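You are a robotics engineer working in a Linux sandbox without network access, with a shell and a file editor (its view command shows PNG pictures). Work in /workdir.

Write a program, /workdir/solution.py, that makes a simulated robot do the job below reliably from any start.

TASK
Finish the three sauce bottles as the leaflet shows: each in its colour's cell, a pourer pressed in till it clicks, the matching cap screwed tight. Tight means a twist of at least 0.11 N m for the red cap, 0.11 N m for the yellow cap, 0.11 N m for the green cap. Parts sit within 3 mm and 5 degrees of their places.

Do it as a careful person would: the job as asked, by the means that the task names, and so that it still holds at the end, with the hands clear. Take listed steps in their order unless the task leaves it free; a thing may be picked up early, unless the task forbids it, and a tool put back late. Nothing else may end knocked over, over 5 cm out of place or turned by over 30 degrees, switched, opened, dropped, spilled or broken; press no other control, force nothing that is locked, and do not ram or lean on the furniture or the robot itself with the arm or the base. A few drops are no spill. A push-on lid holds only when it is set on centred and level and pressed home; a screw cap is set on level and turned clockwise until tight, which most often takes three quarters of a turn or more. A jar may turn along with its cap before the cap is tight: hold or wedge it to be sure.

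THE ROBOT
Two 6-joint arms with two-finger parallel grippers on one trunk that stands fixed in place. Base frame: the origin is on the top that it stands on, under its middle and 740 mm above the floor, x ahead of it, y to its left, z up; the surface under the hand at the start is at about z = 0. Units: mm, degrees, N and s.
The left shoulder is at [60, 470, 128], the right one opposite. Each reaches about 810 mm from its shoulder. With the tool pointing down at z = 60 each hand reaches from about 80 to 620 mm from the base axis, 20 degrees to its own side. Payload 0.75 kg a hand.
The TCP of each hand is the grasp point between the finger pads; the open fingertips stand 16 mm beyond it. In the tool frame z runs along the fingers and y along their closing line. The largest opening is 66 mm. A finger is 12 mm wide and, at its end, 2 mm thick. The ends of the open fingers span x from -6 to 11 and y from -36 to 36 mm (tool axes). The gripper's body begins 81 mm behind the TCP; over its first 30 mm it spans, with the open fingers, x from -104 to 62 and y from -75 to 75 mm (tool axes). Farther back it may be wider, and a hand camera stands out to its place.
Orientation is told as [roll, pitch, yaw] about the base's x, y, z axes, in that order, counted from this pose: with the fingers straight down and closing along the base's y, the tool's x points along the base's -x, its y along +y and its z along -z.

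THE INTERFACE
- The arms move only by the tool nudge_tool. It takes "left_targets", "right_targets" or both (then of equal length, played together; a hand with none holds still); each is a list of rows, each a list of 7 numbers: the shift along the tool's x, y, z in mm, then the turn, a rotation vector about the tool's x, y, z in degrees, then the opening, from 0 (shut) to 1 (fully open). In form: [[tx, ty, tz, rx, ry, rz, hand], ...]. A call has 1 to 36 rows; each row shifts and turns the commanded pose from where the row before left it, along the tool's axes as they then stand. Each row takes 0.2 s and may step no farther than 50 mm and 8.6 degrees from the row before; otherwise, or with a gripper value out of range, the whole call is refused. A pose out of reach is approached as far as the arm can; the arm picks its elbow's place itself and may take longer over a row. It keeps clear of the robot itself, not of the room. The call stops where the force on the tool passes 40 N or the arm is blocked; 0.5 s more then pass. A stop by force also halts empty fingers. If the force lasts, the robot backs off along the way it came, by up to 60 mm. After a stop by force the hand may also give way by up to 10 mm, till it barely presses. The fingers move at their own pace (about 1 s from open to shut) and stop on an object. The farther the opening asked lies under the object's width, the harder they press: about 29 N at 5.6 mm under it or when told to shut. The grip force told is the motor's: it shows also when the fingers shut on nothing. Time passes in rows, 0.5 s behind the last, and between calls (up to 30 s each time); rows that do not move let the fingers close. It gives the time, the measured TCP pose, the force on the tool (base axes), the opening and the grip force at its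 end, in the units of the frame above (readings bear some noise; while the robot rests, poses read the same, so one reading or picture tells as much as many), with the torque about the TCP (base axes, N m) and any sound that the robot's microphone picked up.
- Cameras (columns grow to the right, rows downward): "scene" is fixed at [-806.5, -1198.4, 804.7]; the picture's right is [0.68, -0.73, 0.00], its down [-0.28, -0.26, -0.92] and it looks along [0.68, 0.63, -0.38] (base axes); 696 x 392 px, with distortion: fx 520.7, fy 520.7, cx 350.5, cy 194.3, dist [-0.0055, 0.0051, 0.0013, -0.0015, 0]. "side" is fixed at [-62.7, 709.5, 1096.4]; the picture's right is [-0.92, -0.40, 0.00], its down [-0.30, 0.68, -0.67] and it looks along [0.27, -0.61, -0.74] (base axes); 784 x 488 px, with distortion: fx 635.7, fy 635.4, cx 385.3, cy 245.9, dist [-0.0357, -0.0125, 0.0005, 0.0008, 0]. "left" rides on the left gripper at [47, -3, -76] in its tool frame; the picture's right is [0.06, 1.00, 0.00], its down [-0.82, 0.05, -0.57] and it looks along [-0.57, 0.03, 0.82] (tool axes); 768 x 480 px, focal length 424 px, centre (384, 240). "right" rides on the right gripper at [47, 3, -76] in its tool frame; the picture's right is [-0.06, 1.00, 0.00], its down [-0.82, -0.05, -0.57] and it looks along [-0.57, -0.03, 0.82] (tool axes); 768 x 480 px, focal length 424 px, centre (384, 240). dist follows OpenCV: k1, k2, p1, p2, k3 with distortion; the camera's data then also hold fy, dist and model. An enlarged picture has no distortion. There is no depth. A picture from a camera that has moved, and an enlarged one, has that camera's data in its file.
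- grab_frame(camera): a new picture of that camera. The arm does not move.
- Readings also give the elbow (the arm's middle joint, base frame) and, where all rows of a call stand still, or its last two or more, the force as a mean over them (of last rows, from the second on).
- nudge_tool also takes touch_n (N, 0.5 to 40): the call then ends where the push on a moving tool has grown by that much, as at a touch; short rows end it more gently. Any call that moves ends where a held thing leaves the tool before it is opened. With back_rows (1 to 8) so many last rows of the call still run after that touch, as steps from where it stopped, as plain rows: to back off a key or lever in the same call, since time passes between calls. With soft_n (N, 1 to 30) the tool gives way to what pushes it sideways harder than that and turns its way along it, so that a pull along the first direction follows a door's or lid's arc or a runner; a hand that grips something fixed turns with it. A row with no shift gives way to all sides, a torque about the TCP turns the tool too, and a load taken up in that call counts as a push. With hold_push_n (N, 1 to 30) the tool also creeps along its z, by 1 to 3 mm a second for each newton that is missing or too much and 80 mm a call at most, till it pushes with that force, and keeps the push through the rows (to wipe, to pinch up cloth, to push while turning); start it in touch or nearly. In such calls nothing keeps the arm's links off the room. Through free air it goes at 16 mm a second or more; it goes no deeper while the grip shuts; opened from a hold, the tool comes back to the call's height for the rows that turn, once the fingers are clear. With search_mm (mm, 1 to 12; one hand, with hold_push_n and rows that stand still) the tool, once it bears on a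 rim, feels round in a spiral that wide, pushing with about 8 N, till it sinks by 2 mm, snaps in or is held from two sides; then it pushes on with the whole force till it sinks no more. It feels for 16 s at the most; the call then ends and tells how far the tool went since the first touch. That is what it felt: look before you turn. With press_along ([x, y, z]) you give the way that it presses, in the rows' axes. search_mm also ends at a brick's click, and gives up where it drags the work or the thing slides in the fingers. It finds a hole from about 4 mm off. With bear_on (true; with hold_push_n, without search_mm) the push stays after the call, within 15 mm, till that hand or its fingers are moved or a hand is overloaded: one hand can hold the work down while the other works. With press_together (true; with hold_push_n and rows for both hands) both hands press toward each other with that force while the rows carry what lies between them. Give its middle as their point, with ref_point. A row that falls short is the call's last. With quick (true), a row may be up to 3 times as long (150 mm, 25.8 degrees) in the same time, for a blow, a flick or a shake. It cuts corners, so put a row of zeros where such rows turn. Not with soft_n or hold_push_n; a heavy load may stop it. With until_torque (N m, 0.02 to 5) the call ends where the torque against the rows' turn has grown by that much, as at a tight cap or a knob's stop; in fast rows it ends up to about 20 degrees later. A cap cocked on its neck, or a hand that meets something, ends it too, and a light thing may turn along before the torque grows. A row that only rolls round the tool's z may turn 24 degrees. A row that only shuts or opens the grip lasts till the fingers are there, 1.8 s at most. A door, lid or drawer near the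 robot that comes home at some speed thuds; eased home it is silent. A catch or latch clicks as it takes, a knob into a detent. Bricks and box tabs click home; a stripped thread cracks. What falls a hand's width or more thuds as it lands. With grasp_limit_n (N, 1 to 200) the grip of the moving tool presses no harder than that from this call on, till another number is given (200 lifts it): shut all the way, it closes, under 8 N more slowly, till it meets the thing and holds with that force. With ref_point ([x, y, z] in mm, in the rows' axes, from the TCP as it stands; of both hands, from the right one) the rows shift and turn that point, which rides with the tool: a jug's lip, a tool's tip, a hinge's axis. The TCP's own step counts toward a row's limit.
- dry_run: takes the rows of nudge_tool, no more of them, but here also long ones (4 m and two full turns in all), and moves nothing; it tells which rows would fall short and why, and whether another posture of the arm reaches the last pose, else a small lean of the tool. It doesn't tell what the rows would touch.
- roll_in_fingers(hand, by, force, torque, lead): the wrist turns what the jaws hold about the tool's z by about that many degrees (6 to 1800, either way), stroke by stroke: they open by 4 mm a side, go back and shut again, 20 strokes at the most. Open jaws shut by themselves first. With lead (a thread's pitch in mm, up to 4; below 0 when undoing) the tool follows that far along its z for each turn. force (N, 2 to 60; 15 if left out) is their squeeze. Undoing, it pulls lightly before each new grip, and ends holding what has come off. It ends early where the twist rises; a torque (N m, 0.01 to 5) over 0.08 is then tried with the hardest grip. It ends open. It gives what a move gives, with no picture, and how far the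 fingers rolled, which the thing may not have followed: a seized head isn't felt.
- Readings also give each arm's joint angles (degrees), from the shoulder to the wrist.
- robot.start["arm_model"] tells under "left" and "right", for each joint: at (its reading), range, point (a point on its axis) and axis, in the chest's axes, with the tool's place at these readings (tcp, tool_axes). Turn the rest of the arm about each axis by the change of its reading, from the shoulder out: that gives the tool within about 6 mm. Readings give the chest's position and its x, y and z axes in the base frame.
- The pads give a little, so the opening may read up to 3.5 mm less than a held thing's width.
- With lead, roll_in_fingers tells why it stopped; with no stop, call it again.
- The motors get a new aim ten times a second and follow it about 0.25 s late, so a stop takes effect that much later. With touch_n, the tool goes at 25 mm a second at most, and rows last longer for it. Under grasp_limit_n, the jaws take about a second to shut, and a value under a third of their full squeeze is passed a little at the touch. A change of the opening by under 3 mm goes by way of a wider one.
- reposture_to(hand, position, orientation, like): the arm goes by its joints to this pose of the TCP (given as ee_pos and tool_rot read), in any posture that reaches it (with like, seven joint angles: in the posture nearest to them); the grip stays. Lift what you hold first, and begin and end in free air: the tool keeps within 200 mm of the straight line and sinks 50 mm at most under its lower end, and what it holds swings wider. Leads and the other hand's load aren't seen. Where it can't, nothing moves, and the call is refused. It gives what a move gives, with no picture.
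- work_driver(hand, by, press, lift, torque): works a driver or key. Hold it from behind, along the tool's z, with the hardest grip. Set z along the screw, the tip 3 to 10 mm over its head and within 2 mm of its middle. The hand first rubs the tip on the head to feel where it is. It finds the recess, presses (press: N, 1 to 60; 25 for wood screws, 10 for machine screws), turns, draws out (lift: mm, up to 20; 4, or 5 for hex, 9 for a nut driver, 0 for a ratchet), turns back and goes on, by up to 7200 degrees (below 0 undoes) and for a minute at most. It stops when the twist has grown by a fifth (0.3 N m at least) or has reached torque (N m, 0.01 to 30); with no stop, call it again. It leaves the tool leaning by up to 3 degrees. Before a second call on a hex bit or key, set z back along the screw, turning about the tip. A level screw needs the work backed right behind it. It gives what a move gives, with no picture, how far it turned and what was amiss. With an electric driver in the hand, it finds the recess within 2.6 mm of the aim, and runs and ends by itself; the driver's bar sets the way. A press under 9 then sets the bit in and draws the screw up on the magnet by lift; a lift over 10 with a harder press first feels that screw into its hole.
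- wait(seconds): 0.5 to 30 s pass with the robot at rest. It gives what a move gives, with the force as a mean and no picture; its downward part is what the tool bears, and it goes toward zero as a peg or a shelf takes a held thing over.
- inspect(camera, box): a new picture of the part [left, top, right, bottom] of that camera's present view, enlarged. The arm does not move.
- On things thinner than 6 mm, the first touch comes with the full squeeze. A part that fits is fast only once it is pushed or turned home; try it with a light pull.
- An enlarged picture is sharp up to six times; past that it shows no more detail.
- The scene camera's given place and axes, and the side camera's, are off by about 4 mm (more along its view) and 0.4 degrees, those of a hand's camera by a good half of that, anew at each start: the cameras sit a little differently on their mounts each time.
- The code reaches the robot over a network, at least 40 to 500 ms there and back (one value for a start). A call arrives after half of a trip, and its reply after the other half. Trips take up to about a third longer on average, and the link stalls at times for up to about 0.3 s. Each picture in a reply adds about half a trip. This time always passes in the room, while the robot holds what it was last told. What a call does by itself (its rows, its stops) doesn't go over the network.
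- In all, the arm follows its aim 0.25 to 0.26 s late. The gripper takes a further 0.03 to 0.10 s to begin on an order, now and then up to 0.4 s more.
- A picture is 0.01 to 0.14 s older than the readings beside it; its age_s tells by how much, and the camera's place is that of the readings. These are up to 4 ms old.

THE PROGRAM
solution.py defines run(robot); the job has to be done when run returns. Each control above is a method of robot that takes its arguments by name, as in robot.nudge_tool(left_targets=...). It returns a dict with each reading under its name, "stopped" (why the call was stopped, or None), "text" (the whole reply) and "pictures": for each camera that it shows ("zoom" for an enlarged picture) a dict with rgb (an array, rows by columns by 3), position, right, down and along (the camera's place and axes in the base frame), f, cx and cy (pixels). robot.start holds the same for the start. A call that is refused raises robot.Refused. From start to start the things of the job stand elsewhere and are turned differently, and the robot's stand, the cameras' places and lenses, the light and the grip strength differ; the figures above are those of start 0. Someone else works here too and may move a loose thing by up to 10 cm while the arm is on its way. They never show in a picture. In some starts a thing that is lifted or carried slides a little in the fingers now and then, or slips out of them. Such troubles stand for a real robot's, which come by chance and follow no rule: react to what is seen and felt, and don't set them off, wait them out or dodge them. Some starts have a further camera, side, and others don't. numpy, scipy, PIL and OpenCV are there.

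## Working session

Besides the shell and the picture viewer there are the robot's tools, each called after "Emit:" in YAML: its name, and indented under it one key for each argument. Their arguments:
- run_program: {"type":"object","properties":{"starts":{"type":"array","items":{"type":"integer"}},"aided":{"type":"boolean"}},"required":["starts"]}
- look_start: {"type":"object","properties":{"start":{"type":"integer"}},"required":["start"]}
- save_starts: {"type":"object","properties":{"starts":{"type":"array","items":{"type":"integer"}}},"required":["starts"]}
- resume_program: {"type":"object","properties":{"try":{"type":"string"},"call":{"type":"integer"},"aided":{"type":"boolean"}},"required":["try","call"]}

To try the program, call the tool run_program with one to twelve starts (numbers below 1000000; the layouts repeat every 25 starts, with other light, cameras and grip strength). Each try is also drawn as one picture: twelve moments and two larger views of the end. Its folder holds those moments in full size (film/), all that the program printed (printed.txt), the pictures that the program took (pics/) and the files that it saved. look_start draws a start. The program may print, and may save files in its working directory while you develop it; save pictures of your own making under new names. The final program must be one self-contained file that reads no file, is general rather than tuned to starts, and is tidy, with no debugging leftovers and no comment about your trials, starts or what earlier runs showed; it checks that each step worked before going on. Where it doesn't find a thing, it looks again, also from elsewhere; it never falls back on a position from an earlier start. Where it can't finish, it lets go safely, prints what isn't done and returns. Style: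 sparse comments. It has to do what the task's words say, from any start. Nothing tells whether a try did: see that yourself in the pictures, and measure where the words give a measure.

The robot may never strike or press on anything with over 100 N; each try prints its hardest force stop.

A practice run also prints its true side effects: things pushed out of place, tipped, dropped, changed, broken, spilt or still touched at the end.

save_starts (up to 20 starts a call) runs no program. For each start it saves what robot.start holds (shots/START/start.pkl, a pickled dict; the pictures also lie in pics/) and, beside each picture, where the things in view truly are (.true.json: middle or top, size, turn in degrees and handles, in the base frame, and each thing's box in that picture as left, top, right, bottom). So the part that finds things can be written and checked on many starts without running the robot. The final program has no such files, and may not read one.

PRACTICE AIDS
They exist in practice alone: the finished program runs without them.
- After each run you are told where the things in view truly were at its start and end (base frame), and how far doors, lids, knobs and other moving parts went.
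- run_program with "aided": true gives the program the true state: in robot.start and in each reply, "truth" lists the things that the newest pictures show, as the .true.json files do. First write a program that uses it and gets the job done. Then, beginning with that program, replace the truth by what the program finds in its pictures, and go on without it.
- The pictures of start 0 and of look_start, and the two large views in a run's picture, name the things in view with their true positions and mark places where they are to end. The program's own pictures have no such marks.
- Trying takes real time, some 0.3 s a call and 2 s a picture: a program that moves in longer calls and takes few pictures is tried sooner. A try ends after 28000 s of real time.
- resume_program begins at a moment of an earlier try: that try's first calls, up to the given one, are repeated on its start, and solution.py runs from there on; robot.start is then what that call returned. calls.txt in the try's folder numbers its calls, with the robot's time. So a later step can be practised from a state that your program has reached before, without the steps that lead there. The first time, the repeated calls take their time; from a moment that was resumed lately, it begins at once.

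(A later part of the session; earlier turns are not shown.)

Emit:
run_program:
  starts: [50,51,52,53,55,56,57,58,59,61,62,63]
  aided: true

```text
start 50: the program ran to its end; ended at 1261 s after 556 calls; force stops 0; side effects: none; picture: runs/018_start50/film.png
truly, at the start (base frame, mm): marble caddy middle [340.0, 35.0, 23.0], turned -179.0 degrees; red sauce bottle middle [374.0, 193.0, 66.0], turned 134.0 degrees; yellow sauce bottle middle [513.0, 222.0, 56.0], turned 130.0 degrees; green sauce bottle middle [192.0, 73.0, 21.0], turned -118.0 degrees; white pourer middle [175.0, -244.0, 12.0], turned -118.0 degrees; red cap middle [203.0, -117.0, 18.0], turned 59.0 degrees; white pourer middle [452.0, -410.0, 9.0], turned 175.0 degrees; yellow cap middle [380.0, -322.0, 28.0], turned -70.0 degrees; white pourer middle [400.0, -39.0, 12.0], turned 168.0 degrees; green cap middle [314.0, -196.0, 22.0], turned -114.0 degrees; bottle board middle [322.0, 208.0, 5.0], turned -89.0 degrees; cap board middle [340.0, -290.0, 10.0], turned -90.0 degrees; pepper sauce leaflet middle [612.0, -36.0, 133.0], turned -91.0 degrees
truly, at the end (base frame, mm): marble caddy middle [340.0, 35.0, 23.0], turned -179.0 degrees; red sauce bottle middle [417.0, 35.0, 68.0], turned -180.0 degrees; yellow sauce bottle middle [340.0, 35.0, 68.0], turned -91.0 degrees; green sauce bottle middle [264.0, 35.0, 68.0], turned 0.0 degrees; white pourer middle [340.0, 35.0, 127.0], turned -123.0 degrees; red cap middle [417.0, 35.0, 126.0], turned -91.0 degrees; white pourer middle [264.0, 35.0, 127.0], turned 13.0 degrees; yellow cap middle [340.0, 35.0, 126.0], turned -32.0 degrees; white pourer middle [417.0, 35.0, 127.0], turned 175.0 degrees; green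 cap middle [264.0, 35.0, 126.0], turned -178.0 degrees; red napkin middle [351.0, 509.0, 13.0]; blue dish cloth middle [331.0, -572.0, 19.0]; cap board middle [340.0, -290.0, 10.0], turned -90.0 degrees; bottle board middle [322.0, 208.0, 5.0], turned -89.0 degrees
pourer of the red cell: the fingers did not close on it as they should
pourer of the red cell: the fingers did not close on it as they should
All three bottles are finished.
556 calls

start 51: the program ran to its end; ended at 1357 s after 591 calls; force stops 0; side effects: none; picture: runs/018_start51/film.png
truly, at the start (base frame, mm): marble caddy middle [262.0, 136.0, 23.0], turned 178.0 degrees; red sauce bottle middle [430.0, 74.0, 56.0], turned -117.0 degrees; yellow sauce bottle middle [340.0, 38.0, 56.0], turned -148.0 degrees; green sauce bottle middle [232.0, 263.0, 56.0], turned 141.0 degrees; white pourer middle [426.0, -237.0, 11.0], turned 149.0 degrees; red cap middle [327.0, -241.0, 18.0], turned -123.0 degrees; white pourer middle [306.0, -47.0, 12.0], turned -29.0 degrees; yellow cap middle [214.0, -152.0, 18.0], turned 92.0 degrees; white pourer middle [392.0, -263.0, 12.0], turned -179.0 degrees; green cap middle [362.0, -25.0, 15.0], turned 7.0 degrees; cap board middle [339.0, -137.0, 10.0], turned -89.0 degrees; blue dish cloth middle [331.0, -422.0, 19.0]; pepper sauce leaflet middle [587.0, 120.0, 133.0], turned -86.0 degrees; bottle board middle [431.0, 420.0, 5.0], turned -90.0 degrees
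truly, at the end (base frame, mm): marble caddy middle [262.0, 136.0, 23.0], turned 178.0 degrees; red sauce bottle middle [339.0, 132.0, 68.0], turned 178.0 degrees; yellow sauce bottle middle [262.0, 136.0, 68.0], turned -94.0 degrees; green sauce bottle middle [186.0, 139.0, 68.0], turned 88.0 degrees; white pourer middle [262.0, 136.0, 127.0], turned -81.0 degrees; red cap middle [339.0, 132.0, 126.0], turned 73.0 degrees; white pourer middle [186.0, 139.0, 127.0], turned -20.0 degrees; yellow cap middle [262.0, 136.0, 126.0], turned -1.0 degrees; white pourer middle [339.0, 132.0, 127.0], turned -89.0 degrees; green cap middle [186.0, 139.0, 126.0], turned -76.0 degrees; blue dish cloth middle [331.0, -422.0, 19.0]; bottle board middle [431.0, 420.0, 5.0], turned -90.0 degrees; red napkin middle [351.0, 659.0, 13.0]; cap board middle [339.0, -137.0, 10.0], turned -89.0 degrees
pourer of the green cell: it is not before the fingers
pourer of the green cell: it is not where it was
cap of the green cell: no clear way
cap of the green cell: no clear way
cap of the green cell: no clear way
All three bottles are finished.
591 calls

start 52: the program ran to its end; ended at 1086 s after 546 calls; force stops 0; side effects: none; picture: runs/018_start52/film.png
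truly, at the start (base frame, mm): marble caddy middle [226.0, -96.0, 23.0], turned -102.0 degrees; red sauce bottle middle [239.0, 146.0, 66.0], turned 61.0 degrees; yellow sauce bottle middle [395.0, 89.0, 66.0], turned -40.0 degrees; green sauce bottle middle [405.0, -2.0, 56.0], turned -22.0 degrees; white pourer middle [198.0, -298.0, 12.0], turned -111.0 degrees; red cap middle [385.0, -290.0, 18.0], turned 86.0 degrees; white pourer middle [190.0, -385.0, 12.0], turned -55.0 degrees; yellow cap middle [268.0, -269.0, 15.0], turned 173.0 degrees; white pourer middle [426.0, -459.0, 22.0], turned 13.0 degrees; green cap middle [418.0, -138.0, 18.0], turned -50.0 degrees; red napkin middle [351.0, 410.0, 13.0]; cap board middle [340.0, -390.0, 10.0], turned -90.0 degrees; blue dish cloth middle [331.0, -672.0, 19.0]; bottle board middle [321.0, 121.0, 5.0], turned -88.0 degrees
truly, at the end (base frame, mm): marble caddy middle [226.0, -96.0, 23.0], turned -102.0 degrees; red sauce bottle middle [242.0, -22.0, 68.0], turned -14.0 degrees; yellow sauce bottle middle [226.0, -95.0, 68.0], turned 167.0 degrees; green sauce bottle middle [210.0, -170.0, 68.0], turned -14.0 degrees; white pourer middle [242.0, -22.0, 127.0], turned -89.0 degrees; red cap middle [242.0, -22.0, 126.0], turned -143.0 degrees; white pourer middle [226.0, -95.0, 127.0], turned -29.0 degrees; yellow cap middle [226.0, -95.0, 126.0], turned 93.0 degrees; white pourer middle [210.0, -170.0, 127.0], turned 66.0 degrees; green cap middle [210.0, -170.0, 126.0], turned 117.0 degrees; red napkin middle [351.0, 410.0, 13.0]; cap board middle [340.0, -390.0, 10.0], turned -90.0 degrees; blue dish cloth middle [331.0, -672.0, 19.0]; bottle board middle [321.0, 121.0, 5.0], turned -88.0 degrees
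truly, parts that move: door lever turns from 0 (shut) to 40 (open) degrees: -0 at the start, -0 to -0 on the way, -0 at the end
bottle of the yellow cell: it does not go in
All three bottles are finished.
546 calls

start 53: the program ran to its end; ended at 1243 s after 574 calls; force stops 0; side effects: none; picture: runs/018_start53/film.png
truly, at the start (base frame, mm): marble caddy middle [330.0, 0.0, 23.0], turned -90.0 degrees; red sauce bottle middle [228.0, -36.0, 56.0], turned 21.0 degrees; yellow sauce bottle middle [408.0, 305.0, 56.0], turned -17.0 degrees; green sauce bottle middle [188.0, 345.0, 21.0], turned 32.0 degrees; white pourer middle [222.0, -327.0, 12.0], turned 165.0 degrees; red cap middle [302.0, -271.0, 28.0], turned -142.0 degrees; white pourer middle [167.0, -65.0, 12.0], turned -161.0 degrees; yellow cap middle [159.0, -176.0, 18.0], turned -161.0 degrees; white pourer middle [312.0, -385.0, 9.0], turned -134.0 degrees; green cap middle [198.0, -255.0, 18.0], turned -6.0 degrees; bottle board middle [340.0, 210.0, 5.0], turned -90.0 degrees; cap board middle [342.0, -277.0, 10.0], turned -89.0 degrees; pepper sauce leaflet middle [593.0, -59.0, 133.0], turned -89.0 degrees
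truly, at the end (base frame, mm): marble caddy middle [330.0, 0.0, 23.0], turned -90.0 degrees; red sauce bottle middle [330.0, 76.0, 68.0], turned -2.0 degrees; yellow sauce bottle middle [330.0, 0.0, 68.0], turned -91.0 degrees; green sauce bottle middle [330.0, -76.0, 68.0], turned 0.0 degrees; white pourer middle [330.0, 0.0, 127.0], turned -20.0 degrees; red cap middle [330.0, 76.0, 126.0], turned 47.0 degrees; white pourer middle [330.0, 76.0, 127.0], turned -142.0 degrees; yellow cap middle [330.0, 0.0, 126.0], turned -32.0 degrees; white pourer middle [330.0, -76.0, 127.0], turned -16.0 degrees; green cap middle [330.0, -76.0, 126.0], turned 172.0 degrees; red napkin middle [351.0, 510.0, 13.0]; blue dish cloth middle [331.0, -572.0, 19.0]; cap board middle [342.0, -277.0, 10.0], turned -89.0 degrees; bottle board middle [340.0, 210.0, 5.0], turned -90.0 degrees
All three bottles are finished.
574 calls

start 55: the program ran to its end; ended at 1233 s after 578 calls; force stops 0; side effects: none; picture: runs/018_start55/film.png
truly, at the start (base frame, mm): marble caddy middle [276.0, -102.0, 23.0], turned 177.0 degrees; red sauce bottle middle [278.0, 258.0, 66.0], turned 162.0 degrees; yellow sauce bottle middle [385.0, 390.0, 21.0], turned -129.0 degrees; green sauce bottle middle [433.0, -34.0, 56.0], turned -177.0 degrees; white pourer middle [325.0, -21.0, 12.0], turned 116.0 degrees; red cap middle [350.0, -279.0, 28.0], turned -58.0 degrees; white pourer middle [182.0, -224.0, 12.0], turned 161.0 degrees; yellow cap middle [212.0, 12.0, 18.0], turned 107.0 degrees; white pourer middle [200.0, -304.0, 12.0], turned 26.0 degrees; green cap middle [506.0, -307.0, 18.0], turned 13.0 degrees; cap board middle [350.0, -259.0, 10.0], turned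 -95.0 degrees; bottle board middle [340.0, 260.0, 5.0], turned -90.0 degrees; pepper sauce leaflet middle [597.0, -13.0, 133.0], turned -94.0 degrees; blue dish cloth middle [331.0, -522.0, 19.0]
truly, at the end (base frame, mm): marble caddy middle [276.0, -102.0, 23.0], turned 177.0 degrees; red sauce bottle middle [351.0, -106.0, 68.0], turned -3.0 degrees; yellow sauce bottle middle [276.0, -102.0, 68.0], turned 176.0 degrees; green sauce bottle middle [200.0, -98.0, 68.0], turned 85.0 degrees; white pourer middle [200.0, -98.0, 127.0], turned 128.0 degrees; red cap middle [351.0, -106.0, 126.0], turned 111.0 degrees; white pourer middle [276.0, -102.0, 127.0], turned 170.0 degrees; yellow cap middle [276.0, -102.0, 126.0], turned -123.0 degrees; white pourer middle [351.0, -106.0, 127.0], turned 30.0 degrees; green cap middle [200.0, -98.0, 126.0], turned -8.0 degrees; blue dish cloth middle [331.0, -522.0, 19.0]; red napkin middle [351.0, 559.0, 13.0]; bottle board middle [340.0, 260.0, 5.0], turned -90.0 degrees; cap board middle [350.0, -259.0, 10.0], turned -95.0 degrees
bottle of the yellow cell: it slipped out of the fingers
cap of the green cell: it is not before the fingers
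cap of the green cell: it is not where it was
All three bottles are finished.
578 calls

start 56: the program ran to its end; ended at 1310 s after 522 calls; force stops 0; side effects: none; picture: runs/018_start56/film.png
truly, at the start (base frame, mm): marble caddy middle [310.0, 120.0, 23.0], turned -90.0 degrees; red sauce bottle middle [355.0, 512.0, 28.0], turned 178.0 degrees; yellow sauce bottle middle [400.0, 197.0, 56.0], turned 35.0 degrees; green sauce bottle middle [178.0, 192.0, 56.0], turned -21.0 degrees; white pourer middle [180.0, -147.0, 12.0], turned -42.0 degrees; red cap middle [274.0, -212.0, 28.0], turned -48.0 degrees; white pourer middle [422.0, -234.0, 12.0], turned 121.0 degrees; yellow cap middle [417.0, 125.0, 18.0], turned -47.0 degrees; white pourer middle [183.0, 14.0, 12.0], turned -125.0 degrees; green cap middle [332.0, -36.0, 18.0], turned 142.0 degrees; cap board middle [340.0, -140.0, 10.0], turned -90.0 degrees; pepper sauce leaflet middle [595.0, 135.0, 133.0], turned -91.0 degrees; bottle board middle [322.0, 371.0, 5.0], turned -91.0 degrees; blue dish cloth middle [331.0, -422.0, 19.0]
truly, at the end (base frame, mm): marble caddy middle [310.0, 120.0, 23.0], turned -90.0 degrees; red sauce bottle middle [310.0, 196.0, 68.0], turned 88.0 degrees; yellow sauce bottle middle [310.0, 120.0, 68.0], turned -1.0 degrees; green sauce bottle middle [310.0, 44.0, 68.0], turned -2.0 degrees; white pourer middle [310.0, 120.0, 127.0], turned -8.0 degrees; red cap middle [310.0, 196.0, 126.0], turned 168.0 degrees; white pourer middle [310.0, 44.0, 127.0], turned -82.0 degrees; yellow cap middle [310.0, 120.0, 126.0], turned 83.0 degrees; white pourer middle [310.0, 196.0, 127.0], turned -103.0 degrees; green cap middle [310.0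, 44.0, 126.0], turned -34.0 degrees; blue dish cloth middle [331.0, -422.0, 19.0]; bottle board middle [322.0, 371.0, 5.0], turned -91.0 degrees; red napkin middle [351.0, 660.0, 13.0]; cap board middle [340.0, -140.0, 10.0], turned -90.0 degrees
All three bottles are finished.
522 calls

start 57: the program ran to its end; ended at 1270 s after 533 calls; force stops 0; side effects: none; picture: runs/018_start57/film.png
truly, at the start (base frame, mm): marble caddy middle [310.0, -80.0, 23.0], turned -90.0 degrees; red sauce bottle middle [417.0, 51.0, 21.0], turned -4.0 degrees; yellow sauce bottle middle [269.0, 171.0, 66.0], turned 13.0 degrees; green sauce bottle middle [364.0, 310.0, 21.0], turned 144.0 degrees; white pourer middle [380.0, -310.0, 22.0], turned -39.0 degrees; red cap middle [175.0, -281.0, 18.0], turned -106.0 degrees; white pourer middle [216.0, -55.0, 12.0], turned 49.0 degrees; yellow cap middle [313.0, -450.0, 18.0], turned -166.0 degrees; white pourer middle [381.0, -59.0, 12.0], turned 167.0 degrees; green cap middle [436.0, -223.0, 15.0], turned -2.0 degrees; cap board middle [355.0, -329.0, 10.0], turned -92.0 degrees; bottle board middle [338.0, 178.0, 5.0], turned -90.0 degrees; pepper sauce leaflet middle [592.0, -38.0, 133.0], turned -89.0 degrees; blue dish cloth middle [331.0, -622.0, 19.0]
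truly, at the end (base frame, mm): marble caddy middle [310.0, -79.0, 23.0], turned -90.0 degrees; red sauce bottle middle [310.0, -3.0, 68.0], turned -2.0 degrees; yellow sauce bottle middle [310.0, -80.0, 68.0], turned -1.0 degrees; green sauce bottle middle [310.0, -156.0, 68.0], turned -91.0 degrees; red cap middle [310.0, -3.0, 126.0], turned 39.0 degrees; white pourer middle [310.0, -3.0, 127.0], turned 54.0 degrees; yellow cap middle [310.0, -80.0, 126.0], turned 41.0 degrees; green cap middle [310.0, -156.0, 126.0], turned 36.0 degrees; red napkin middle [351.0, 460.0, 13.0]; cap board middle [355.0, -329.0, 10.0], turned -92.0 degrees; blue dish cloth middle [331.0, -622.0, 19.0]; bottle board middle [338.0, 178.0, 5.0], turned -90.0 degrees
All three bottles are finished.
533 calls

start 58: the program ran to its end; ended at 1200 s after 516 calls; force stops 0; side effects: none; picture: runs/018_start58/film.png
truly, at the start (base frame, mm): marble caddy middle [306.0, 36.0, 23.0], turned -178.0 degrees; red sauce bottle middle [329.0, 182.0, 56.0], turned 137.0 degrees; yellow sauce bottle middle [216.0, 139.0, 56.0], turned -173.0 degrees; green sauce bottle middle [390.0, 292.0, 21.0], turned -169.0 degrees; white pourer middle [385.0, -43.0, 12.0], turned -80.0 degrees; red cap middle [285.0, -107.0, 28.0], turned 99.0 degrees; white pourer middle [173.0, -58.0, 12.0], turned 4.0 degrees; yellow cap middle [397.0, -268.0, 18.0], turned -65.0 degrees; white pourer middle [293.0, -223.0, 22.0], turned 146.0 degrees; green cap middle [403.0, 127.0, 18.0], turned 122.0 degrees; cap board middle [318.0, -153.0, 10.0], turned -89.0 degrees; pepper sauce leaflet middle [587.0, 96.0, 133.0], turned -89.0 degrees; blue dish cloth middle [331.0, -422.0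, 19.0]; bottle board middle [400.0, 421.0, 5.0], turned -81.0 degrees
truly, at the end (base frame, mm): marble caddy middle [307.0, 37.0, 23.0], turned -178.0 degrees; red sauce bottle middle [382.0, 39.0, 68.0], turned 91.0 degrees; yellow sauce bottle middle [307.0, 37.0, 68.0], turned -90.0 degrees; green sauce bottle middle [231.0, 34.0, 68.0], turned 91.0 degrees; white pourer middle [382.0, 39.0, 127.0], turned -80.0 degrees; red cap middle [382.0, 39.0, 126.0], turned -11.0 degrees; white pourer middle [307.0, 37.0, 127.0], turned 27.0 degrees; yellow cap middle [307.0, 37.0, 126.0], turned 118.0 degrees; white pourer middle [231.0, 34.0, 127.0], turned -87.0 degrees; green cap middle [231.0, 34.0, 126.0], turned -84.0 degrees; blue dish cloth middle [331.0, -422.0, 19.0]; bottle board middle [400.0, 421.0, 5.0], turned -81.0 degrees; red napkin middle [351.0, 659.0, 13.0]; cap board middle [318.0, -153.0, 10.0], turned -89.0 degrees
cap of the yellow cell: it is not home
All three bottles are finished.
516 calls

start 59: the program ran to its end; ended at 1268 s after 541 calls; force stops 0; side effects: none; picture: runs/018_start59/film.png
truly, at the start (base frame, mm): marble caddy middle [253.0, 11.0, 23.0], turned -102.0 degrees; red sauce bottle middle [410.0, 145.0, 56.0], turned -114.0 degrees; yellow sauce bottle middle [541.0, 317.0, 21.0], turned 132.0 degrees; green sauce bottle middle [312.0, 382.0, 28.0], turned -179.0 degrees; white pourer middle [384.0, -138.0, 12.0], turned -125.0 degrees; red cap middle [191.0, -204.0, 18.0], turned -114.0 degrees; white pourer middle [399.0, -51.0, 12.0], turned 74.0 degrees; yellow cap middle [425.0, -273.0, 28.0], turned 83.0 degrees; white pourer middle [449.0, 4.0, 12.0], turned -85.0 degrees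; green cap middle [237.0, -145.0, 18.0], turned 170.0 degrees; bottle board middle [340.0, 260.0, 5.0], turned -90.0 degrees; cap board middle [340.0, -240.0, 10.0], turned -90.0 degrees; pepper sauce leaflet middle [600.0, 3.0, 133.0], turned -93.0 degrees
truly, at the end (base frame, mm): marble caddy middle [254.0, 17.0, 23.0], turned -103.0 degrees; red sauce bottle middle [270.0, 91.0, 68.0], turned 167.0 degrees; yellow sauce bottle middle [254.0, 16.0, 68.0], turned -105.0 degrees; green sauce bottle middle [238.0, -57.0, 68.0], turned 167.0 degrees; white pourer middle [238.0, -57.0, 127.0], turned -118.0 degrees; red cap middle [270.0, 91.0, 126.0], turned 93.0 degrees; white pourer middle [254.0, 16.0, 127.0], turned 93.0 degrees; yellow cap middle [254.0, 16.0, 126.0], turned -90.0 degrees; white pourer middle [270.0, 91.0, 127.0], turned 64.0 degrees; green cap middle [238.0, -57.0, 126.0], turned -21.0 degrees; blue dish cloth middle [331.0, -522.0, 19.0]; red napkin middle [351.0, 560.0, 13.0]; bottle board middle [340.0, 260.0, 5.0], turned -90.0 degrees; cap board middle [340.0, -240.0, 10.0], turned -90.0 degrees
bottle of the yellow cell: the fingers did not get round it
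cap of the yellow cell: it slipped out of the fingers
All three bottles are finished.
541 calls

start 61: the program ran to its end; ended at 1179 s after 482 calls; force stops 0; side effects: none; picture: runs/018_start61/film.png
truly, at the start (base frame, mm): marble caddy middle [310.0, 20.0, 23.0], turned -90.0 degrees; red sauce bottle middle [224.0, 12.0, 56.0], turned 35.0 degrees; yellow sauce bottle middle [392.0, 158.0, 56.0], turned -85.0 degrees; green sauce bottle middle [213.0, 154.0, 21.0], turned -18.0 degrees; white pourer middle [454.0, -316.0, 12.0], turned -109.0 degrees; red cap middle [400.0, -113.0, 18.0], turned -126.0 degrees; white pourer middle [180.0, -139.0, 12.0], turned 33.0 degrees; yellow cap middle [354.0, -357.0, 18.0], turned -137.0 degrees; white pourer middle [378.0, 81.0, 12.0], turned 92.0 degrees; green cap middle [390.0, -229.0, 28.0], turned -101.0 degrees; cap board middle [354.0, -232.0, 10.0], turned -88.0 degrees; bottle board middle [340.0, 261.0, 5.0], turned -91.0 degrees; pepper sauce leaflet middle [601.0, 13.0, 133.0], turned -91.0 degrees; blue dish cloth middle [331.0, -522.0, 19.0]
truly, at the end (base frame, mm): marble caddy middle [310.0, 20.0, 23.0], turned -90.0 degrees; red sauce bottle middle [310.0, 96.0, 68.0], turned -1.0 degrees; yellow sauce bottle middle [310.0, 20.0, 68.0], turned -92.0 degrees; green sauce bottle middle [310.0, -56.0, 68.0], turned 88.0 degrees; white pourer middle [310.0, -56.0, 127.0], turned -147.0 degrees; red cap middle [310.0, 96.0, 126.0], turned 96.0 degrees; white pourer middle [310.0, 20.0, 127.0], turned 23.0 degrees; yellow cap middle [310.0, 20.0, 126.0], turned 48.0 degrees; white pourer middle [310.0, 96.0, 127.0], turned 19.0 degrees; green cap middle [310.0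, -56.0, 126.0], turned 106.0 degrees; blue dish cloth middle [331.0, -522.0, 19.0]; red napkin middle [351.0, 560.0, 13.0]; bottle board middle [340.0, 262.0, 5.0], turned -91.0 degrees; cap board middle [354.0, -232.0, 10.0], turned -88.0 degrees
All three bottles are finished.
482 calls

start 62: the program ran to its end; ended at 1129 s after 522 calls; force stops 1, the hardest at 40 N; side effects: none; picture: runs/018_start62/film.png
truly, at the start (base frame, mm): marble caddy middle [380.0, -111.0, 23.0], turned -76.0 degrees; red sauce bottle middle [220.0, 26.0, 56.0], turned -136.0 degrees; yellow sauce bottle middle [280.0, 117.0, 66.0], turned -87.0 degrees; green sauce bottle middle [227.0, 250.0, 56.0], turned -31.0 degrees; white pourer middle [163.0, -39.0, 12.0], turned 130.0 degrees; red cap middle [254.0, -397.0, 28.0], turned -90.0 degrees; white pourer middle [468.0, -388.0, 11.0], turned -2.0 degrees; yellow cap middle [422.0, -457.0, 18.0], turned 68.0 degrees; white pourer middle [196.0, -336.0, 12.0], turned -82.0 degrees; green cap middle [249.0, -239.0, 18.0], turned -118.0 degrees; cap board middle [340.0, -340.0, 10.0], turned -90.0 degrees; bottle board middle [340.0, 160.0, 5.0], turned -90.0 degrees; blue dish cloth middle [331.0, -622.0, 19.0]; pepper sauce leaflet middle [601.0, -54.0, 133.0], turned -87.0 degrees
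truly, at the end (base frame, mm): marble caddy middle [380.0, -110.0, 23.0], turned -76.0 degrees; red sauce bottle middle [361.0, -37.0, 68.0], turned -168.0 degrees; yellow sauce bottle middle [380.0, -110.0, 68.0], turned -77.0 degrees; green sauce bottle middle [400.0, -183.0, 68.0], turned -166.0 degrees; white pourer middle [400.0, -183.0, 127.0], turned 105.0 degrees; red cap middle [361.0, -37.0, 126.0], turned 91.0 degrees; white pourer middle [380.0, -110.0, 127.0], turned 42.0 degrees; yellow cap middle [380.0, -110.0, 126.0], turned -135.0 degrees; white pourer middle [361.0, -37.0, 127.0], turned -64.0 degrees; green cap middle [400.0, -183.0, 126.0], turned -5.0 degrees; red napkin middle [351.0, 459.0, 13.0]; cap board middle [340.0, -340.0, 10.0], turned -90.0 degrees; blue dish cloth middle [331.0, -622.0, 19.0]; bottle board middle [340.0, 160.0, 5.0], turned -90.0 degrees
All three bottles are finished.
522 calls

start 63: the program ran to its end; ended at 1044 s after 491 calls; force stops 0; side effects: none; picture: runs/018_start63/film.png
truly, at the start (base frame, mm): marble caddy middle [257.0, 18.0, 23.0], turned -53.0 degrees; red sauce bottle middle [294.0, 299.0, 56.0], turned 111.0 degrees; yellow sauce bottle middle [550.0, 210.0, 21.0], turned -105.0 degrees; green sauce bottle middle [192.0, 271.0, 56.0], turned 61.0 degrees; white pourer middle [508.0, -305.0, 12.0], turned 139.0 degrees; red cap middle [419.0, -181.0, 15.0], turned 88.0 degrees; white pourer middle [206.0, -283.0, 12.0], turned -51.0 degrees; yellow cap middle [195.0, -198.0, 18.0], turned 133.0 degrees; white pourer middle [354.0, -164.0, 12.0], turned -4.0 degrees; green cap middle [194.0, -350.0, 18.0], turned 75.0 degrees; cap board middle [361.0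, -290.0, 10.0], turned -96.0 degrees; bottle board middle [339.0, 208.0, 5.0], turned -89.0 degrees; pepper sauce leaflet middle [600.0, -62.0, 133.0], turned -92.0 degrees; blue dish cloth middle [331.0, -572.0, 19.0]
truly, at the end (base frame, mm): marble caddy middle [257.0, 18.0, 23.0], turned -53.0 degrees; red sauce bottle middle [212.0, 79.0, 68.0], turned 127.0 degrees; yellow sauce bottle middle [257.0, 17.0, 68.0], turned 125.0 degrees; green sauce bottle middle [303.0, -43.0, 68.0], turned 35.0 degrees; white pourer middle [303.0, -43.0, 127.0], turned 128.0 degrees; red cap middle [212.0, 79.0, 126.0], turned 64.0 degrees; white pourer middle [257.0, 17.0, 127.0], turned -41.0 degrees; yellow cap middle [257.0, 17.0, 126.0], turned -76.0 degrees; white pourer middle [212.0, 79.0, 127.0], turned 25.0 degrees; green cap middle [303.0, -43.0, 126.0], turned -110.0 degrees; red napkin middle [351.0, 510.0, 13.0]; blue dish cloth middle [331.0, -572.0, 19.0]; cap board middle [361.0, -290.0, 10.0], turned -96.0 degrees; bottle board middle [339.0, 208.0, 5.0], turned -89.0 degrees
All three bottles are finished.
491 calls
```

```bash
cd /workdir; for r in 50 51 52 55 58 59 62; do echo "== $r"; grep -n "TROUBLE\|>> [A-Za-z]" runs/018_start$r/out.txt | grep -v "heard: snap" | grep -v "advance TROUBLE" | grep -v "torque" | cut -c1-220; done; cat lg.sh
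```

```text
== 50
429: 226   443 !  take TROUBLE the fingers did not close on it as they should
458: 242   472 !  take TROUBLE the fingers did not close on it as they should
== 51
310: 170   366 !  take TROUBLE it is not before the fingers
324: 179   386 !  examine TROUBLE it is not where it was
954: 515  1166 !  set_down TROUBLE no clear way
961: 517  1171 !  set_down TROUBLE no clear way
962: 517  1171 !  free_hands TROUBLE no clear way
968: 519  1178 !  set_down TROUBLE no clear way
969: 519  1178 !  free_hands TROUBLE no clear way
== 52
313: 170   329 !  enter TROUBLE it does not go in
== 55
210: 123   252 !  lift TROUBLE it slipped out of the fingers
213: 124   253     . l 2 [379.6 401.5  73.6] g 0.0 F [-1.1 -1.9  0.6] tz 0.18 q6 -89.5 >> stopped in row 1 (left hand): the held thing left the tool; the commanded pose is now the measured one stopped in row 1 (left hand
786: 425   859 !  take TROUBLE it is not before the fingers
800: 434   875 !  examine TROUBLE it is not where it was
== 58
== 59
170: 102   221 !  take TROUBLE the fingers did not get round it
704: 369   828     . r 21 [251.    7.1 162.6] g 0.1 F [-0.7 -2.2  0.9] tz -0.07 q6 -11.9 >> stopped in row 12 (right hand): the held thing left the tool; the commanded pose is now the measured one stopped in row 12 (righ
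705: 369   828 !  screw TROUBLE it slipped out of the fingers
706: 369   828 !  fasten TROUBLE it slipped out of the fingers
== 62
182: 111   223     . r 13 [277.5 108.5 123.8] g 41.6 F [-10.9 -24.8  -8.2] tz -0.02 q6 -26.6 >> stopped in row 3 (right hand): the force on the tool passed its limit at 40 N (the readings are from after the stop); the co
#!/bin/bash
# lg.sh run from to [pattern to leave out]
awk -v a=${2:-0} -v b=${3:-99999} '$1>=a && $1<=b' /workdir/runs/$1/out.txt | grep -Ev "${4:-zzzz}" | sed 's/  */ /g; s/\[ /[/g; s/\. / /g' | cut -c1-${W:-170}
```

```bash
cd /workdir && W=150 ./lg.sh 018_start50 215 258 "caddy"; echo ======; W=150 ./lg.sh 018_start59 352 400 "caddy"
```

```text
 215 425  r 7 [393.3 -28.2 163.1] g 65.9 F [-14.8 -14.8 -6.5] tz -0.07 q6 111.2
 217 429  r 17 [409.9 -102.5 150.4] g 65.9 F [15.2 13.3 1.1] tz -0.16 q6 -18.0
 219 432  r 7 [334.7 -44.8 151.9] g 65.9 F [5.6 10.4 -1.3] tz 0.1 q6 7.8
 220 432 best pourer ('0.79', array([-0 , 0.1, 0.5, 1.4, 1.4, -5 ]), 'T[396.4 -37.1 1.9] z[-1 -5 100.]')
 220 432 < examine [v216 v218 v220] 
 220 432 < choose [right hold(slant 22 w 13 [11.1 0 28.1]) T[395.7 -39.1 32 ] z[20 38 -90.]] 
 220 432 > take right rpourer[396 -38 14.] t2 hold(slant 22 w 13 [11.1 0 28.1]) T[395.7 -39.1 32 ] z[20 38 -90.] [v216 v218 v220]
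 221 435  r 8 [389.5 -50.2 65.3] g 27.3 F [0.8 2.3 5.3] tz 0.06 q6 -20.5
 222 435 fit pourer 4 share 0.78 last 0.72 [0 -0.5 -1 -0.7 0.1 -0 ]
 223 437  r 7 [396 -44.2 55.8] g 27.3 F [-4.3 -6.3 2.4] tz 0.08 q6 -17.7
 224 439  r 7 [394 -44.3 56.3] g 27.3 F [-7.3 -10.5 0.4] tz 0.08 q6 -18.0
 224 439 settle 2 [0.4 -0.6 0.7 -0.1 0 -0 ]
 225 441  r 5 [397.2 -36.3 32.2] g 27.3 F [-7.1 -9.9 1.8] tz 0.08 q6 -18.0
 226 443 truth white pourer [408.0, -26.0, 12.0] 0
 226 443  r 3 [398 -35.2 32.5] g 0.2 F [-4.2 -5.1 3.2] tz 0.04 q6 -18.3
 226 443 ! take TROUBLE the fingers did not close on it as they should
 226 443 ! advance TROUBLE the fingers did not close on it as they should
 226 443 > free_hands rpourer[396 -38 13.] t0
 227 444 truth white pourer [452.0, -410.0, 9.0] 109
 227 444  r 2 [398.1 -35.3 32.4] g 0.2 F [-2.4 -1.1 0 ] tz -0.06 q6 -18.3
 228 445  r 2 [398.1 -35.4 32.2] g 27.1 F [-2.4 -1.2 1.3] tz -0.05 q6 -18.3
 229 447  r 7 [389.8 -51 64.2] g 27.1 F [9.9 11.5 -4.2] tz -0.09 q6 -18.5
 229 447 > advance rpourer[396 -38 13.] t0
 229 447 < choose [right hold(slant 22 w 13 [11.1 0 28.1]) T[396.3 -38.1 31.1] z[2 38 -92.]] 
 229 447 > examine right rpourer[396 -38 13.] t0
 230 450  r 10 [362.8 -61.7 158.3] g 66.0 F [1.5 -0.6 -7 ] tz 0.1 q6 -52.2
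 232 453  r 10 [437.1 -85.8 150.2] g 66.0 F [-13 -9.2 -2.5] tz 0.05 q6 -139.7
 234 455  r 6 [405.9 -28.9 165 ] g 66.0 F [-10.5 -16.6 -6 ] tz 0.02 q6 -151.1
 235 455 best pourer ('0.47', array([12.3, 18.3, 6 , 56 , 27 , -116.4]), 'T[408.7 -19.3 6.9] z[-47 -62 63.]')
 235 455 < examine [v231 v233 v235] 
 235 455 < choose [right hold(slant 22 w 13 [-4 0 27.9]) T[400.9 -35.3 28.8] z[16 52 -84.]] 
 235 455 > take right rpourer[403 -27 15.] t50 hold(slant 22 w 13 [-4 0 27.9]) T[400.9 -35.3 28.8] z[16 52 -84.] [v231 v233 v235]
 236 462  r 27 [396.4 -51.6 62.2] g 27.0 F [-0.8 -0.4 3.8] tz 0.12 q6 -8.4
 237 462 fit pourer 4 share 0.44 last 0.30 [-0.3 -0.1 -0.8 -1.7 1 -0.2]
 238 464  r 7 [402 -44.4 52.4] g 27.0 F [-9.9 -8.8 1.5] tz 0.04 q6 -3.1
 239 466  r 7 [399.6 -45.2 51.1] g 27.0 F [-8 -9.7 2 ] tz 0.13 q6 -3.6
 240 468  r 7 [399.5 -45.8 52.1] g 27.0 F [-7.5 -9.8 1.3] tz 0.13 q6 -3.7
 240 468 settle 3 [-0.5 -0.8 0.4 -0 0.1 0 ]
 241 470  r 5 [403.5 -32.6 31.4] g 27.0 F [-8.6 -9.5 2.2] tz 0.18 q6 -3.8
 242 472 truth white pourer [413.0, -19.0, 13.0] 11
 242 472  r 3 [403 -30.3 31.1] g 0.1 F [-10.2 -8.6 1.7] tz -0.08 q6 -3.9
 242 472 ! take TROUBLE the fingers did not close on it as they should
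 242 472 ! advance TROUBLE the fingers did not close on it as they should
 242 472 > free_hands rpourer[403 -27 14.] t49
 243 473  r 2 [402.7 -30.6 30.9] g 0.1 F [-7.2 -7.2 0.4] tz -0.16 q6 -3.9
 244 474  r 2 [402.8 -30.3 31 ] g 27.0 F [0.5 1.8 2.8] tz 0.19 q6 -4.3
 245 476  r 7 [397.4 -51.8 60.7] g 27.0 F [9.8 10.3 -5.1] tz -0.17 q6 -3.6
 245 476 > advance rpourer[403 -27 14.] t49
 245 476 < choose [right hold(slant 22 w 13 [-4 0 27.9]) T[401.9 -37.6 26.6] z[9 66 -75.]] 
 245 476 > examine right rpourer[403 -27 14.] t49
 246 479  r 8 [387.7 -72.6 155.8] g 66.0 F [-13.3 -9.6 -4.5] tz -0.15 q6 43.3
 248 482  r 13 [404.1 -17.5 165.4] g 66.0 F [-13.3 -15.9 -5.6] tz -0.05 q6 142.6
 250 485  r 10 [337.8 -34.9 154.8] g 66.0 F [8.9 12.7 0.9] tz -0.03 q6 92.2
 251 485 best pourer ('0.68', array([-0.2, 1.3, -5.1, -56.8, -32.2, 125.3]), 'T[408.2 -18.1 1 ] z[-5 1 100.]')
 251 485 < examine [v247 v249 v251] 
 251 485 < choose [right hold(slant 22 w 13 [10.2 0 28.4]) T[407 -19.3 31.2] z[-0 37 -93.]] 
 251 485 > take right rpourer[408 -18 13.] t2 hold(slant 22 w 13 [10.2 0 28.4]) T[407 -19.3 31.2] z[-0 37 -93.] [v247 v249 v251]
 252 492  r 21 [412.2 -30.1 62.6] g 27.0 F [1.6 1.8 5.2] tz 0.12 q6 -64.9
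 253 492 fit pourer 4 share 0.73 last 0.68 [-0.1 0.2 -0 0.9 1.9 0.1]
 254 494  r 7 [412.1 -27.2 56.1] g 27.0 F [-10 -12.1 -0.9] tz -0.04 q6 -65.0
 254 494 settle 1 [0.1 -0.8 1.3 -0.1 -0.1 -0 ]
 255 496  r 5 [410.4 -18.7 33.1] g 27.0 F [-11.4 -11.6 2.8] tz 0.15 q6 -64.9
 256 497  r 3 [410.3 -17.2 33.8] g 11.9 F [-5.5 -7.1 2.4] tz 0.03 q6 -65.1
 256 497 > lift right
 257 499 truth white pourer [411.0, -19.0, 43.0] 0
 257 499  r 6 [410.4 -17.8 64.4] g 11.9 F [0.1 1 -7 ] tz -0.11 q6 -63.1
 258 499 hold T[9.7 -0.1 29.4] z[-38 -0 -92.] share 0.49 [0.7 -0.1 1 -0 -0.1 0 ]
 258 499 < lift v258 
 258 499 > enter right T[411.9 34.9 146.2] z[19 33 -92.]
 258 499 > line_up right T[411.9 34.9 146.2] z[19 33 -92.]
======
 352 766  r 21 [251.1 12.6 154.6] g 29.6 F [-2 -5.5 10.1] tz 0.08 q6 -47.0
 353 771  r 21 [249.2 14.1 153.1] g 29.6 F [1.7 5.3 15.5] tz 0.11 q6 53.2
 354 776  r 19 [249.7 14.3 152 ] g 29.6 F [-1.7 -5.8 6.4] tz 0.1 q6 144.7
 355 777 truth yellow sauce bottle [252.0, 11.0, 71.0] -103.0 0
 355 777 truth white pourer [252.0, 11.0, 130.0] 0
 355 777  r 2 [249 13.7 155.4] g 29.5 F [-6.1 -17.1 -8.9] tz -0.04 q6 144.8
 356 778 truth yellow sauce bottle [252.0, 11.0, 68.0] -103.0 0
 356 778  r 2 [249 14.1 156.1] g 41.7 F [-2.5 -8.2 -4.3] tz 0.02 q6 144.6
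 357 786  r 36 [249.2 15.3 158.8] g 41.7 F [2.2 4.9 2.1] tz -0.03 q6 -141.0
 358 788  r 3 [249.3 14.8 157.2] g 41.7 F [2.1 3.9 0.3] tz 0.0 q6 -164.5
 359 789 truth yellow cap [251.0, 12.0, 130.0] -17.0 1
 359 789  r 3 [249.4 14.9 157.2] g 30.1 F [3.9 8.7 4.5] tz -0.04 q6 -165.1
 360 795 truth yellow sauce bottle [252.0, 12.0, 71.0] -103.0 2
 360 795 truth white pourer [251.0, 14.0, 130.0] 2
 360 795  r 21 [249.7 13.7 158.3] g 30.0 F [2.8 4.1 2.2] tz 0.08 q6 -65.5
 361 800 truth white pourer [255.0, 13.0, 129.0] 2
 361 800 truth yellow cap [255.0, 13.0, 129.0] 144.0 2
 361 800  r 21 [250.5 13.5 156.7] g 30.0 F [-1.6 -4.8 0.8] tz 0.03 q6 34.2
 362 805 truth white pourer [237.0, -62.0, 127.0] 0
 362 805 truth yellow cap [253.0, 10.0, 128.0] 45.0 1
 362 805  r 21 [249.5 13.9 155.3] g 29.9 F [-5.2 -15.5 -3.2] tz 0.06 q6 134.5
 363 806 truth yellow sauce bottle [252.0, 11.0, 76.0] -104.0 1
 363 806 truth white pourer [253.0, 10.0, 135.0] 1
 363 806 truth yellow cap [253.0, 10.0, 135.0] 45.0 1
 363 806  r 2 [249.5 13.4 161.9] g 29.9 F [-6.9 -15 -8.9] tz -0.04 q6 134.3
 364 808 truth yellow sauce bottle [252.0, 11.0, 68.0] -102.0 0
 364 808 truth yellow cap [252.0, 11.0, 127.0] 46.0 0
 364 808  r 2 [249.3 13.8 162.7] g 41.8 F [-3.7 -10.4 -5.3] tz -0.03 q6 134.3
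 365 816  r 36 [248.8 14.6 162.4] g 41.8 F [6.2 14.7 5.5] tz -0.03 q6 -149.1
 366 817  r 2 [248.6 14.5 162.3] g 41.8 F [-1.7 -4.4 -4.4] tz -0.02 q6 -164.8
 367 818  r 3 [248.9 14.4 162.4] g 29.2 F [0.6 1.9 -0.6] tz -0.04 q6 -165.2
 368 824 truth yellow sauce bottle [252.0, 12.0, 71.0] -103.0 2
 368 824 truth yellow cap [251.0, 14.0, 129.0] -47.0 2
 368 824  r 21 [249.2 13.8 164.3] g 29.1 F [0.5 -1.2 -0.2] tz 0.03 q6 -65.6
 369 828 truth red sauce bottle [271.0, 90.0, 68.0] 167.0 0
 369 828 truth yellow sauce bottle [253.0, 19.0, 70.0] -103.0 4
 369 828 truth green sauce bottle [238.0, -57.0, 68.0] 168.0 0
 369 828 truth white pourer [238.0, -57.0, 127.0] 0
 369 828 truth white pourer [253.0, 23.0, 128.0] 4
 369 828 truth yellow cap [253.0, 23.0, 127.0] -74.0 4
 369 828 truth white pourer [271.0, 90.0, 127.0] 0
 369 828  r 21 [251 7.1 162.6] g 0.1 F [-0.7 -2.2 0.9] tz -0.07 q6 -11.9 >> stopped in row 12 (right hand): the held thing left the tool; the commande
 369 828 ! screw TROUBLE it slipped out of the fingers
 369 828 ! fasten TROUBLE it slipped out of the fingers
 369 828 ! advance TROUBLE it slipped out of the fingers
 369 828 > free_hands ycap
 370 829  r 2 [251.5 6.6 162.5] g 0.1 F [4 4.9 3.6] tz 0.0 q6 -11.9
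 371 831 truth yellow sauce bottle [254.0, 16.0, 68.0] -103.0 0
 371 831 truth white pourer [254.0, 16.0, 127.0] 0
 371 831 truth yellow cap [254.0, 16.0, 126.0] -75.0 0
 371 831  r 2 [251.5 6.7 162.4] g 47.3 F [2.3 4.2 2.1] tz -0.05 q6 -12.1
 372 833  r 7 [250.9 7.1 198.4] g 47.3 F [-8.5 -21.6 -10 ] tz 0.0 q6 -12.4
 372 833 > advance ycap
 372 833 > find_again ycap
 372 833 > find_seat left ycap
 373 837  r 15 [235.2 -429.3 281.3] g 65.8 F [7.6 3 7.2] tz -0.05 q6 8.2
 374 840  l 13 [238.7 34.5 209.2] g 65.7 F [-5.7 13 -4.9] tz -0.12 q6 84.9
 376 848  l 34 [291.6 8.8 215.6] g 65.7 F [-12.1 18.5 -8.9] tz 0.1 q6 -157.4
 378 852  l 9 [263.4 38.7 224.7] g 65.7 F [8 -16.2 6.1] tz -0.02 q6 -91.4
 379 852 fit cap 3 share 0.60 last 0.69 [0.4 -0.5 1.7 0.2 -0.8 -1.1]
 379 852 fit cap 3 share 0.61 last 0.70 [0.5 -0.4 -4.2 0.1 -0.7 -0.8]
 379 852 fit cap 3 share 0.60 last 0.68 [0.5 -0.4 -10 0.1 -0.8 -0.7]
 379 852 < find_seat True 
 379 852 < choose [right hold(slant 0 w 31 [0 0 22.7]) T[249.5 11 133.3] z[1 0 -100.]] 
 379 852 < choose [right hold(slant 0 w 31 [0 0 22.7]) T[249.5 11 133.3] z[1 0 -100.]] 
 379 852 > take right ycap[250 11 128.] t0 hold(slant 0 w 31 [0 0 22.7]) T[249.5 11 133.3] z[1 0 -100.] []
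 380 858  l 23 [238 442.1 278.8] g 65.7 F [6.8 -1.4 4.1] tz -0.08 q6 14.1
 381 862  r 16 [255.2 18.6 177.1] g 47.2 F [-9.1 -23.5 -8 ] tz 0.02 q6 -4.1
 383 864  r 7 [251.9 15.2 176.6] g 47.2 F [-3.1 -9.4 -0.9] tz -0.03 q6 -4.2
 384 867  r 7 [251.7 17.2 177.7] g 47.2 F [3.1 4.8 6.2] tz 0.01 q6 -4.4
 384 867 settle 2 [-0.5 0.6 0.9 -0 -0.2 0.1]
 385 869  r 9 [251.9 16.5 133.3] g 47.2 F [10 23.5 3.9] tz 0.02 q6 -4.6
 386 871  r 3 [252 16.4 133.3] g 29.8 F [8.9 21.7 1.8] tz 0.01 q6 -4.6
 386 871 > fasten right T[249.5 11 133.3] z[1 0 -100.]
 386 871 > screw right
 386 871 > stroke right
 386 871 < stroke [-165 165.] 
 387 872  r 21 [251.4 16.7 133.3] g 29.8 F [0.8 2.2 0.6] tz -0.06 q6 -1.7 >> stopped in row 3 (right hand): the torque grew by the amount asked; the c
 387 872 > tighten right 0.10
 388 873  r 3 [251.5 16.7 133.2] g 29.8 F [-4.2 -10.9 -0.5] tz 0.03 q6 -1.0
 389 875  r 3 [250.9 16.5 133.6] g 29.8 F [-7.9 -18.1 -2 ] tz 0.04 q6 0.7
 390 876  r 3 [251.2 16.7 133.6] g 29.8 F [1.8 1.9 0.5] tz 0.15 q6 1.8
 391 878  r 3 [251.1 16.7 133.5] g 29.8 F [2.5 7.2 3.9] tz 0.28 q6 2.8
 392 879  r 3 [251.1 16.8 133.4] g 29.8 F [-3.6 -8.3 -0.3] tz 0.19 q6 4.3
 393 880  r 3 [251 16.8 133.4] g 29.8 F [-2.5 -5.4 0 ] tz 0.23 q6 5.9
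 394 882  r 3 [251 16.8 133.4] g 29.8 F [-7.5 -17.6 -4.1] tz 0.26 q6 7.5
 395 883  r 3 [251 16.9 133.5] g 29.8 F [-5.3 -10.5 -0.5] tz 0.2 q6 8.9
 396 884  r 3 [251 16.9 133.5] g 29.8 F [-7.4 -18 -3.3] tz 0.26 q6 10.4
 397 886  r 3 [251 17 133.5] g 29.8 F [-2.3 -6.7 0.5] tz 0.44 q6 11.2
 397 886 < tighten True 
 397 886 < screw True 
 397 886 > let_go right
 398 887  r 2 [251.2 17.2 133.2] g 29.8 F [7.1 17.2 9.8] tz 0.03 q6 11.1
 399 889  r 2 [250.8 16.9 133.3] g 46.0 F [-3.9 -10.6 -4.9] tz 0.0 q6 10.9
 400 891  r 8 [252.3 16.3 172.5] g 46.0 F [-5.2 -10.1 -3 ] tz -0.01 q6 10.9
 400 891 > find_seat right ycap[250 13 126.] t0
```

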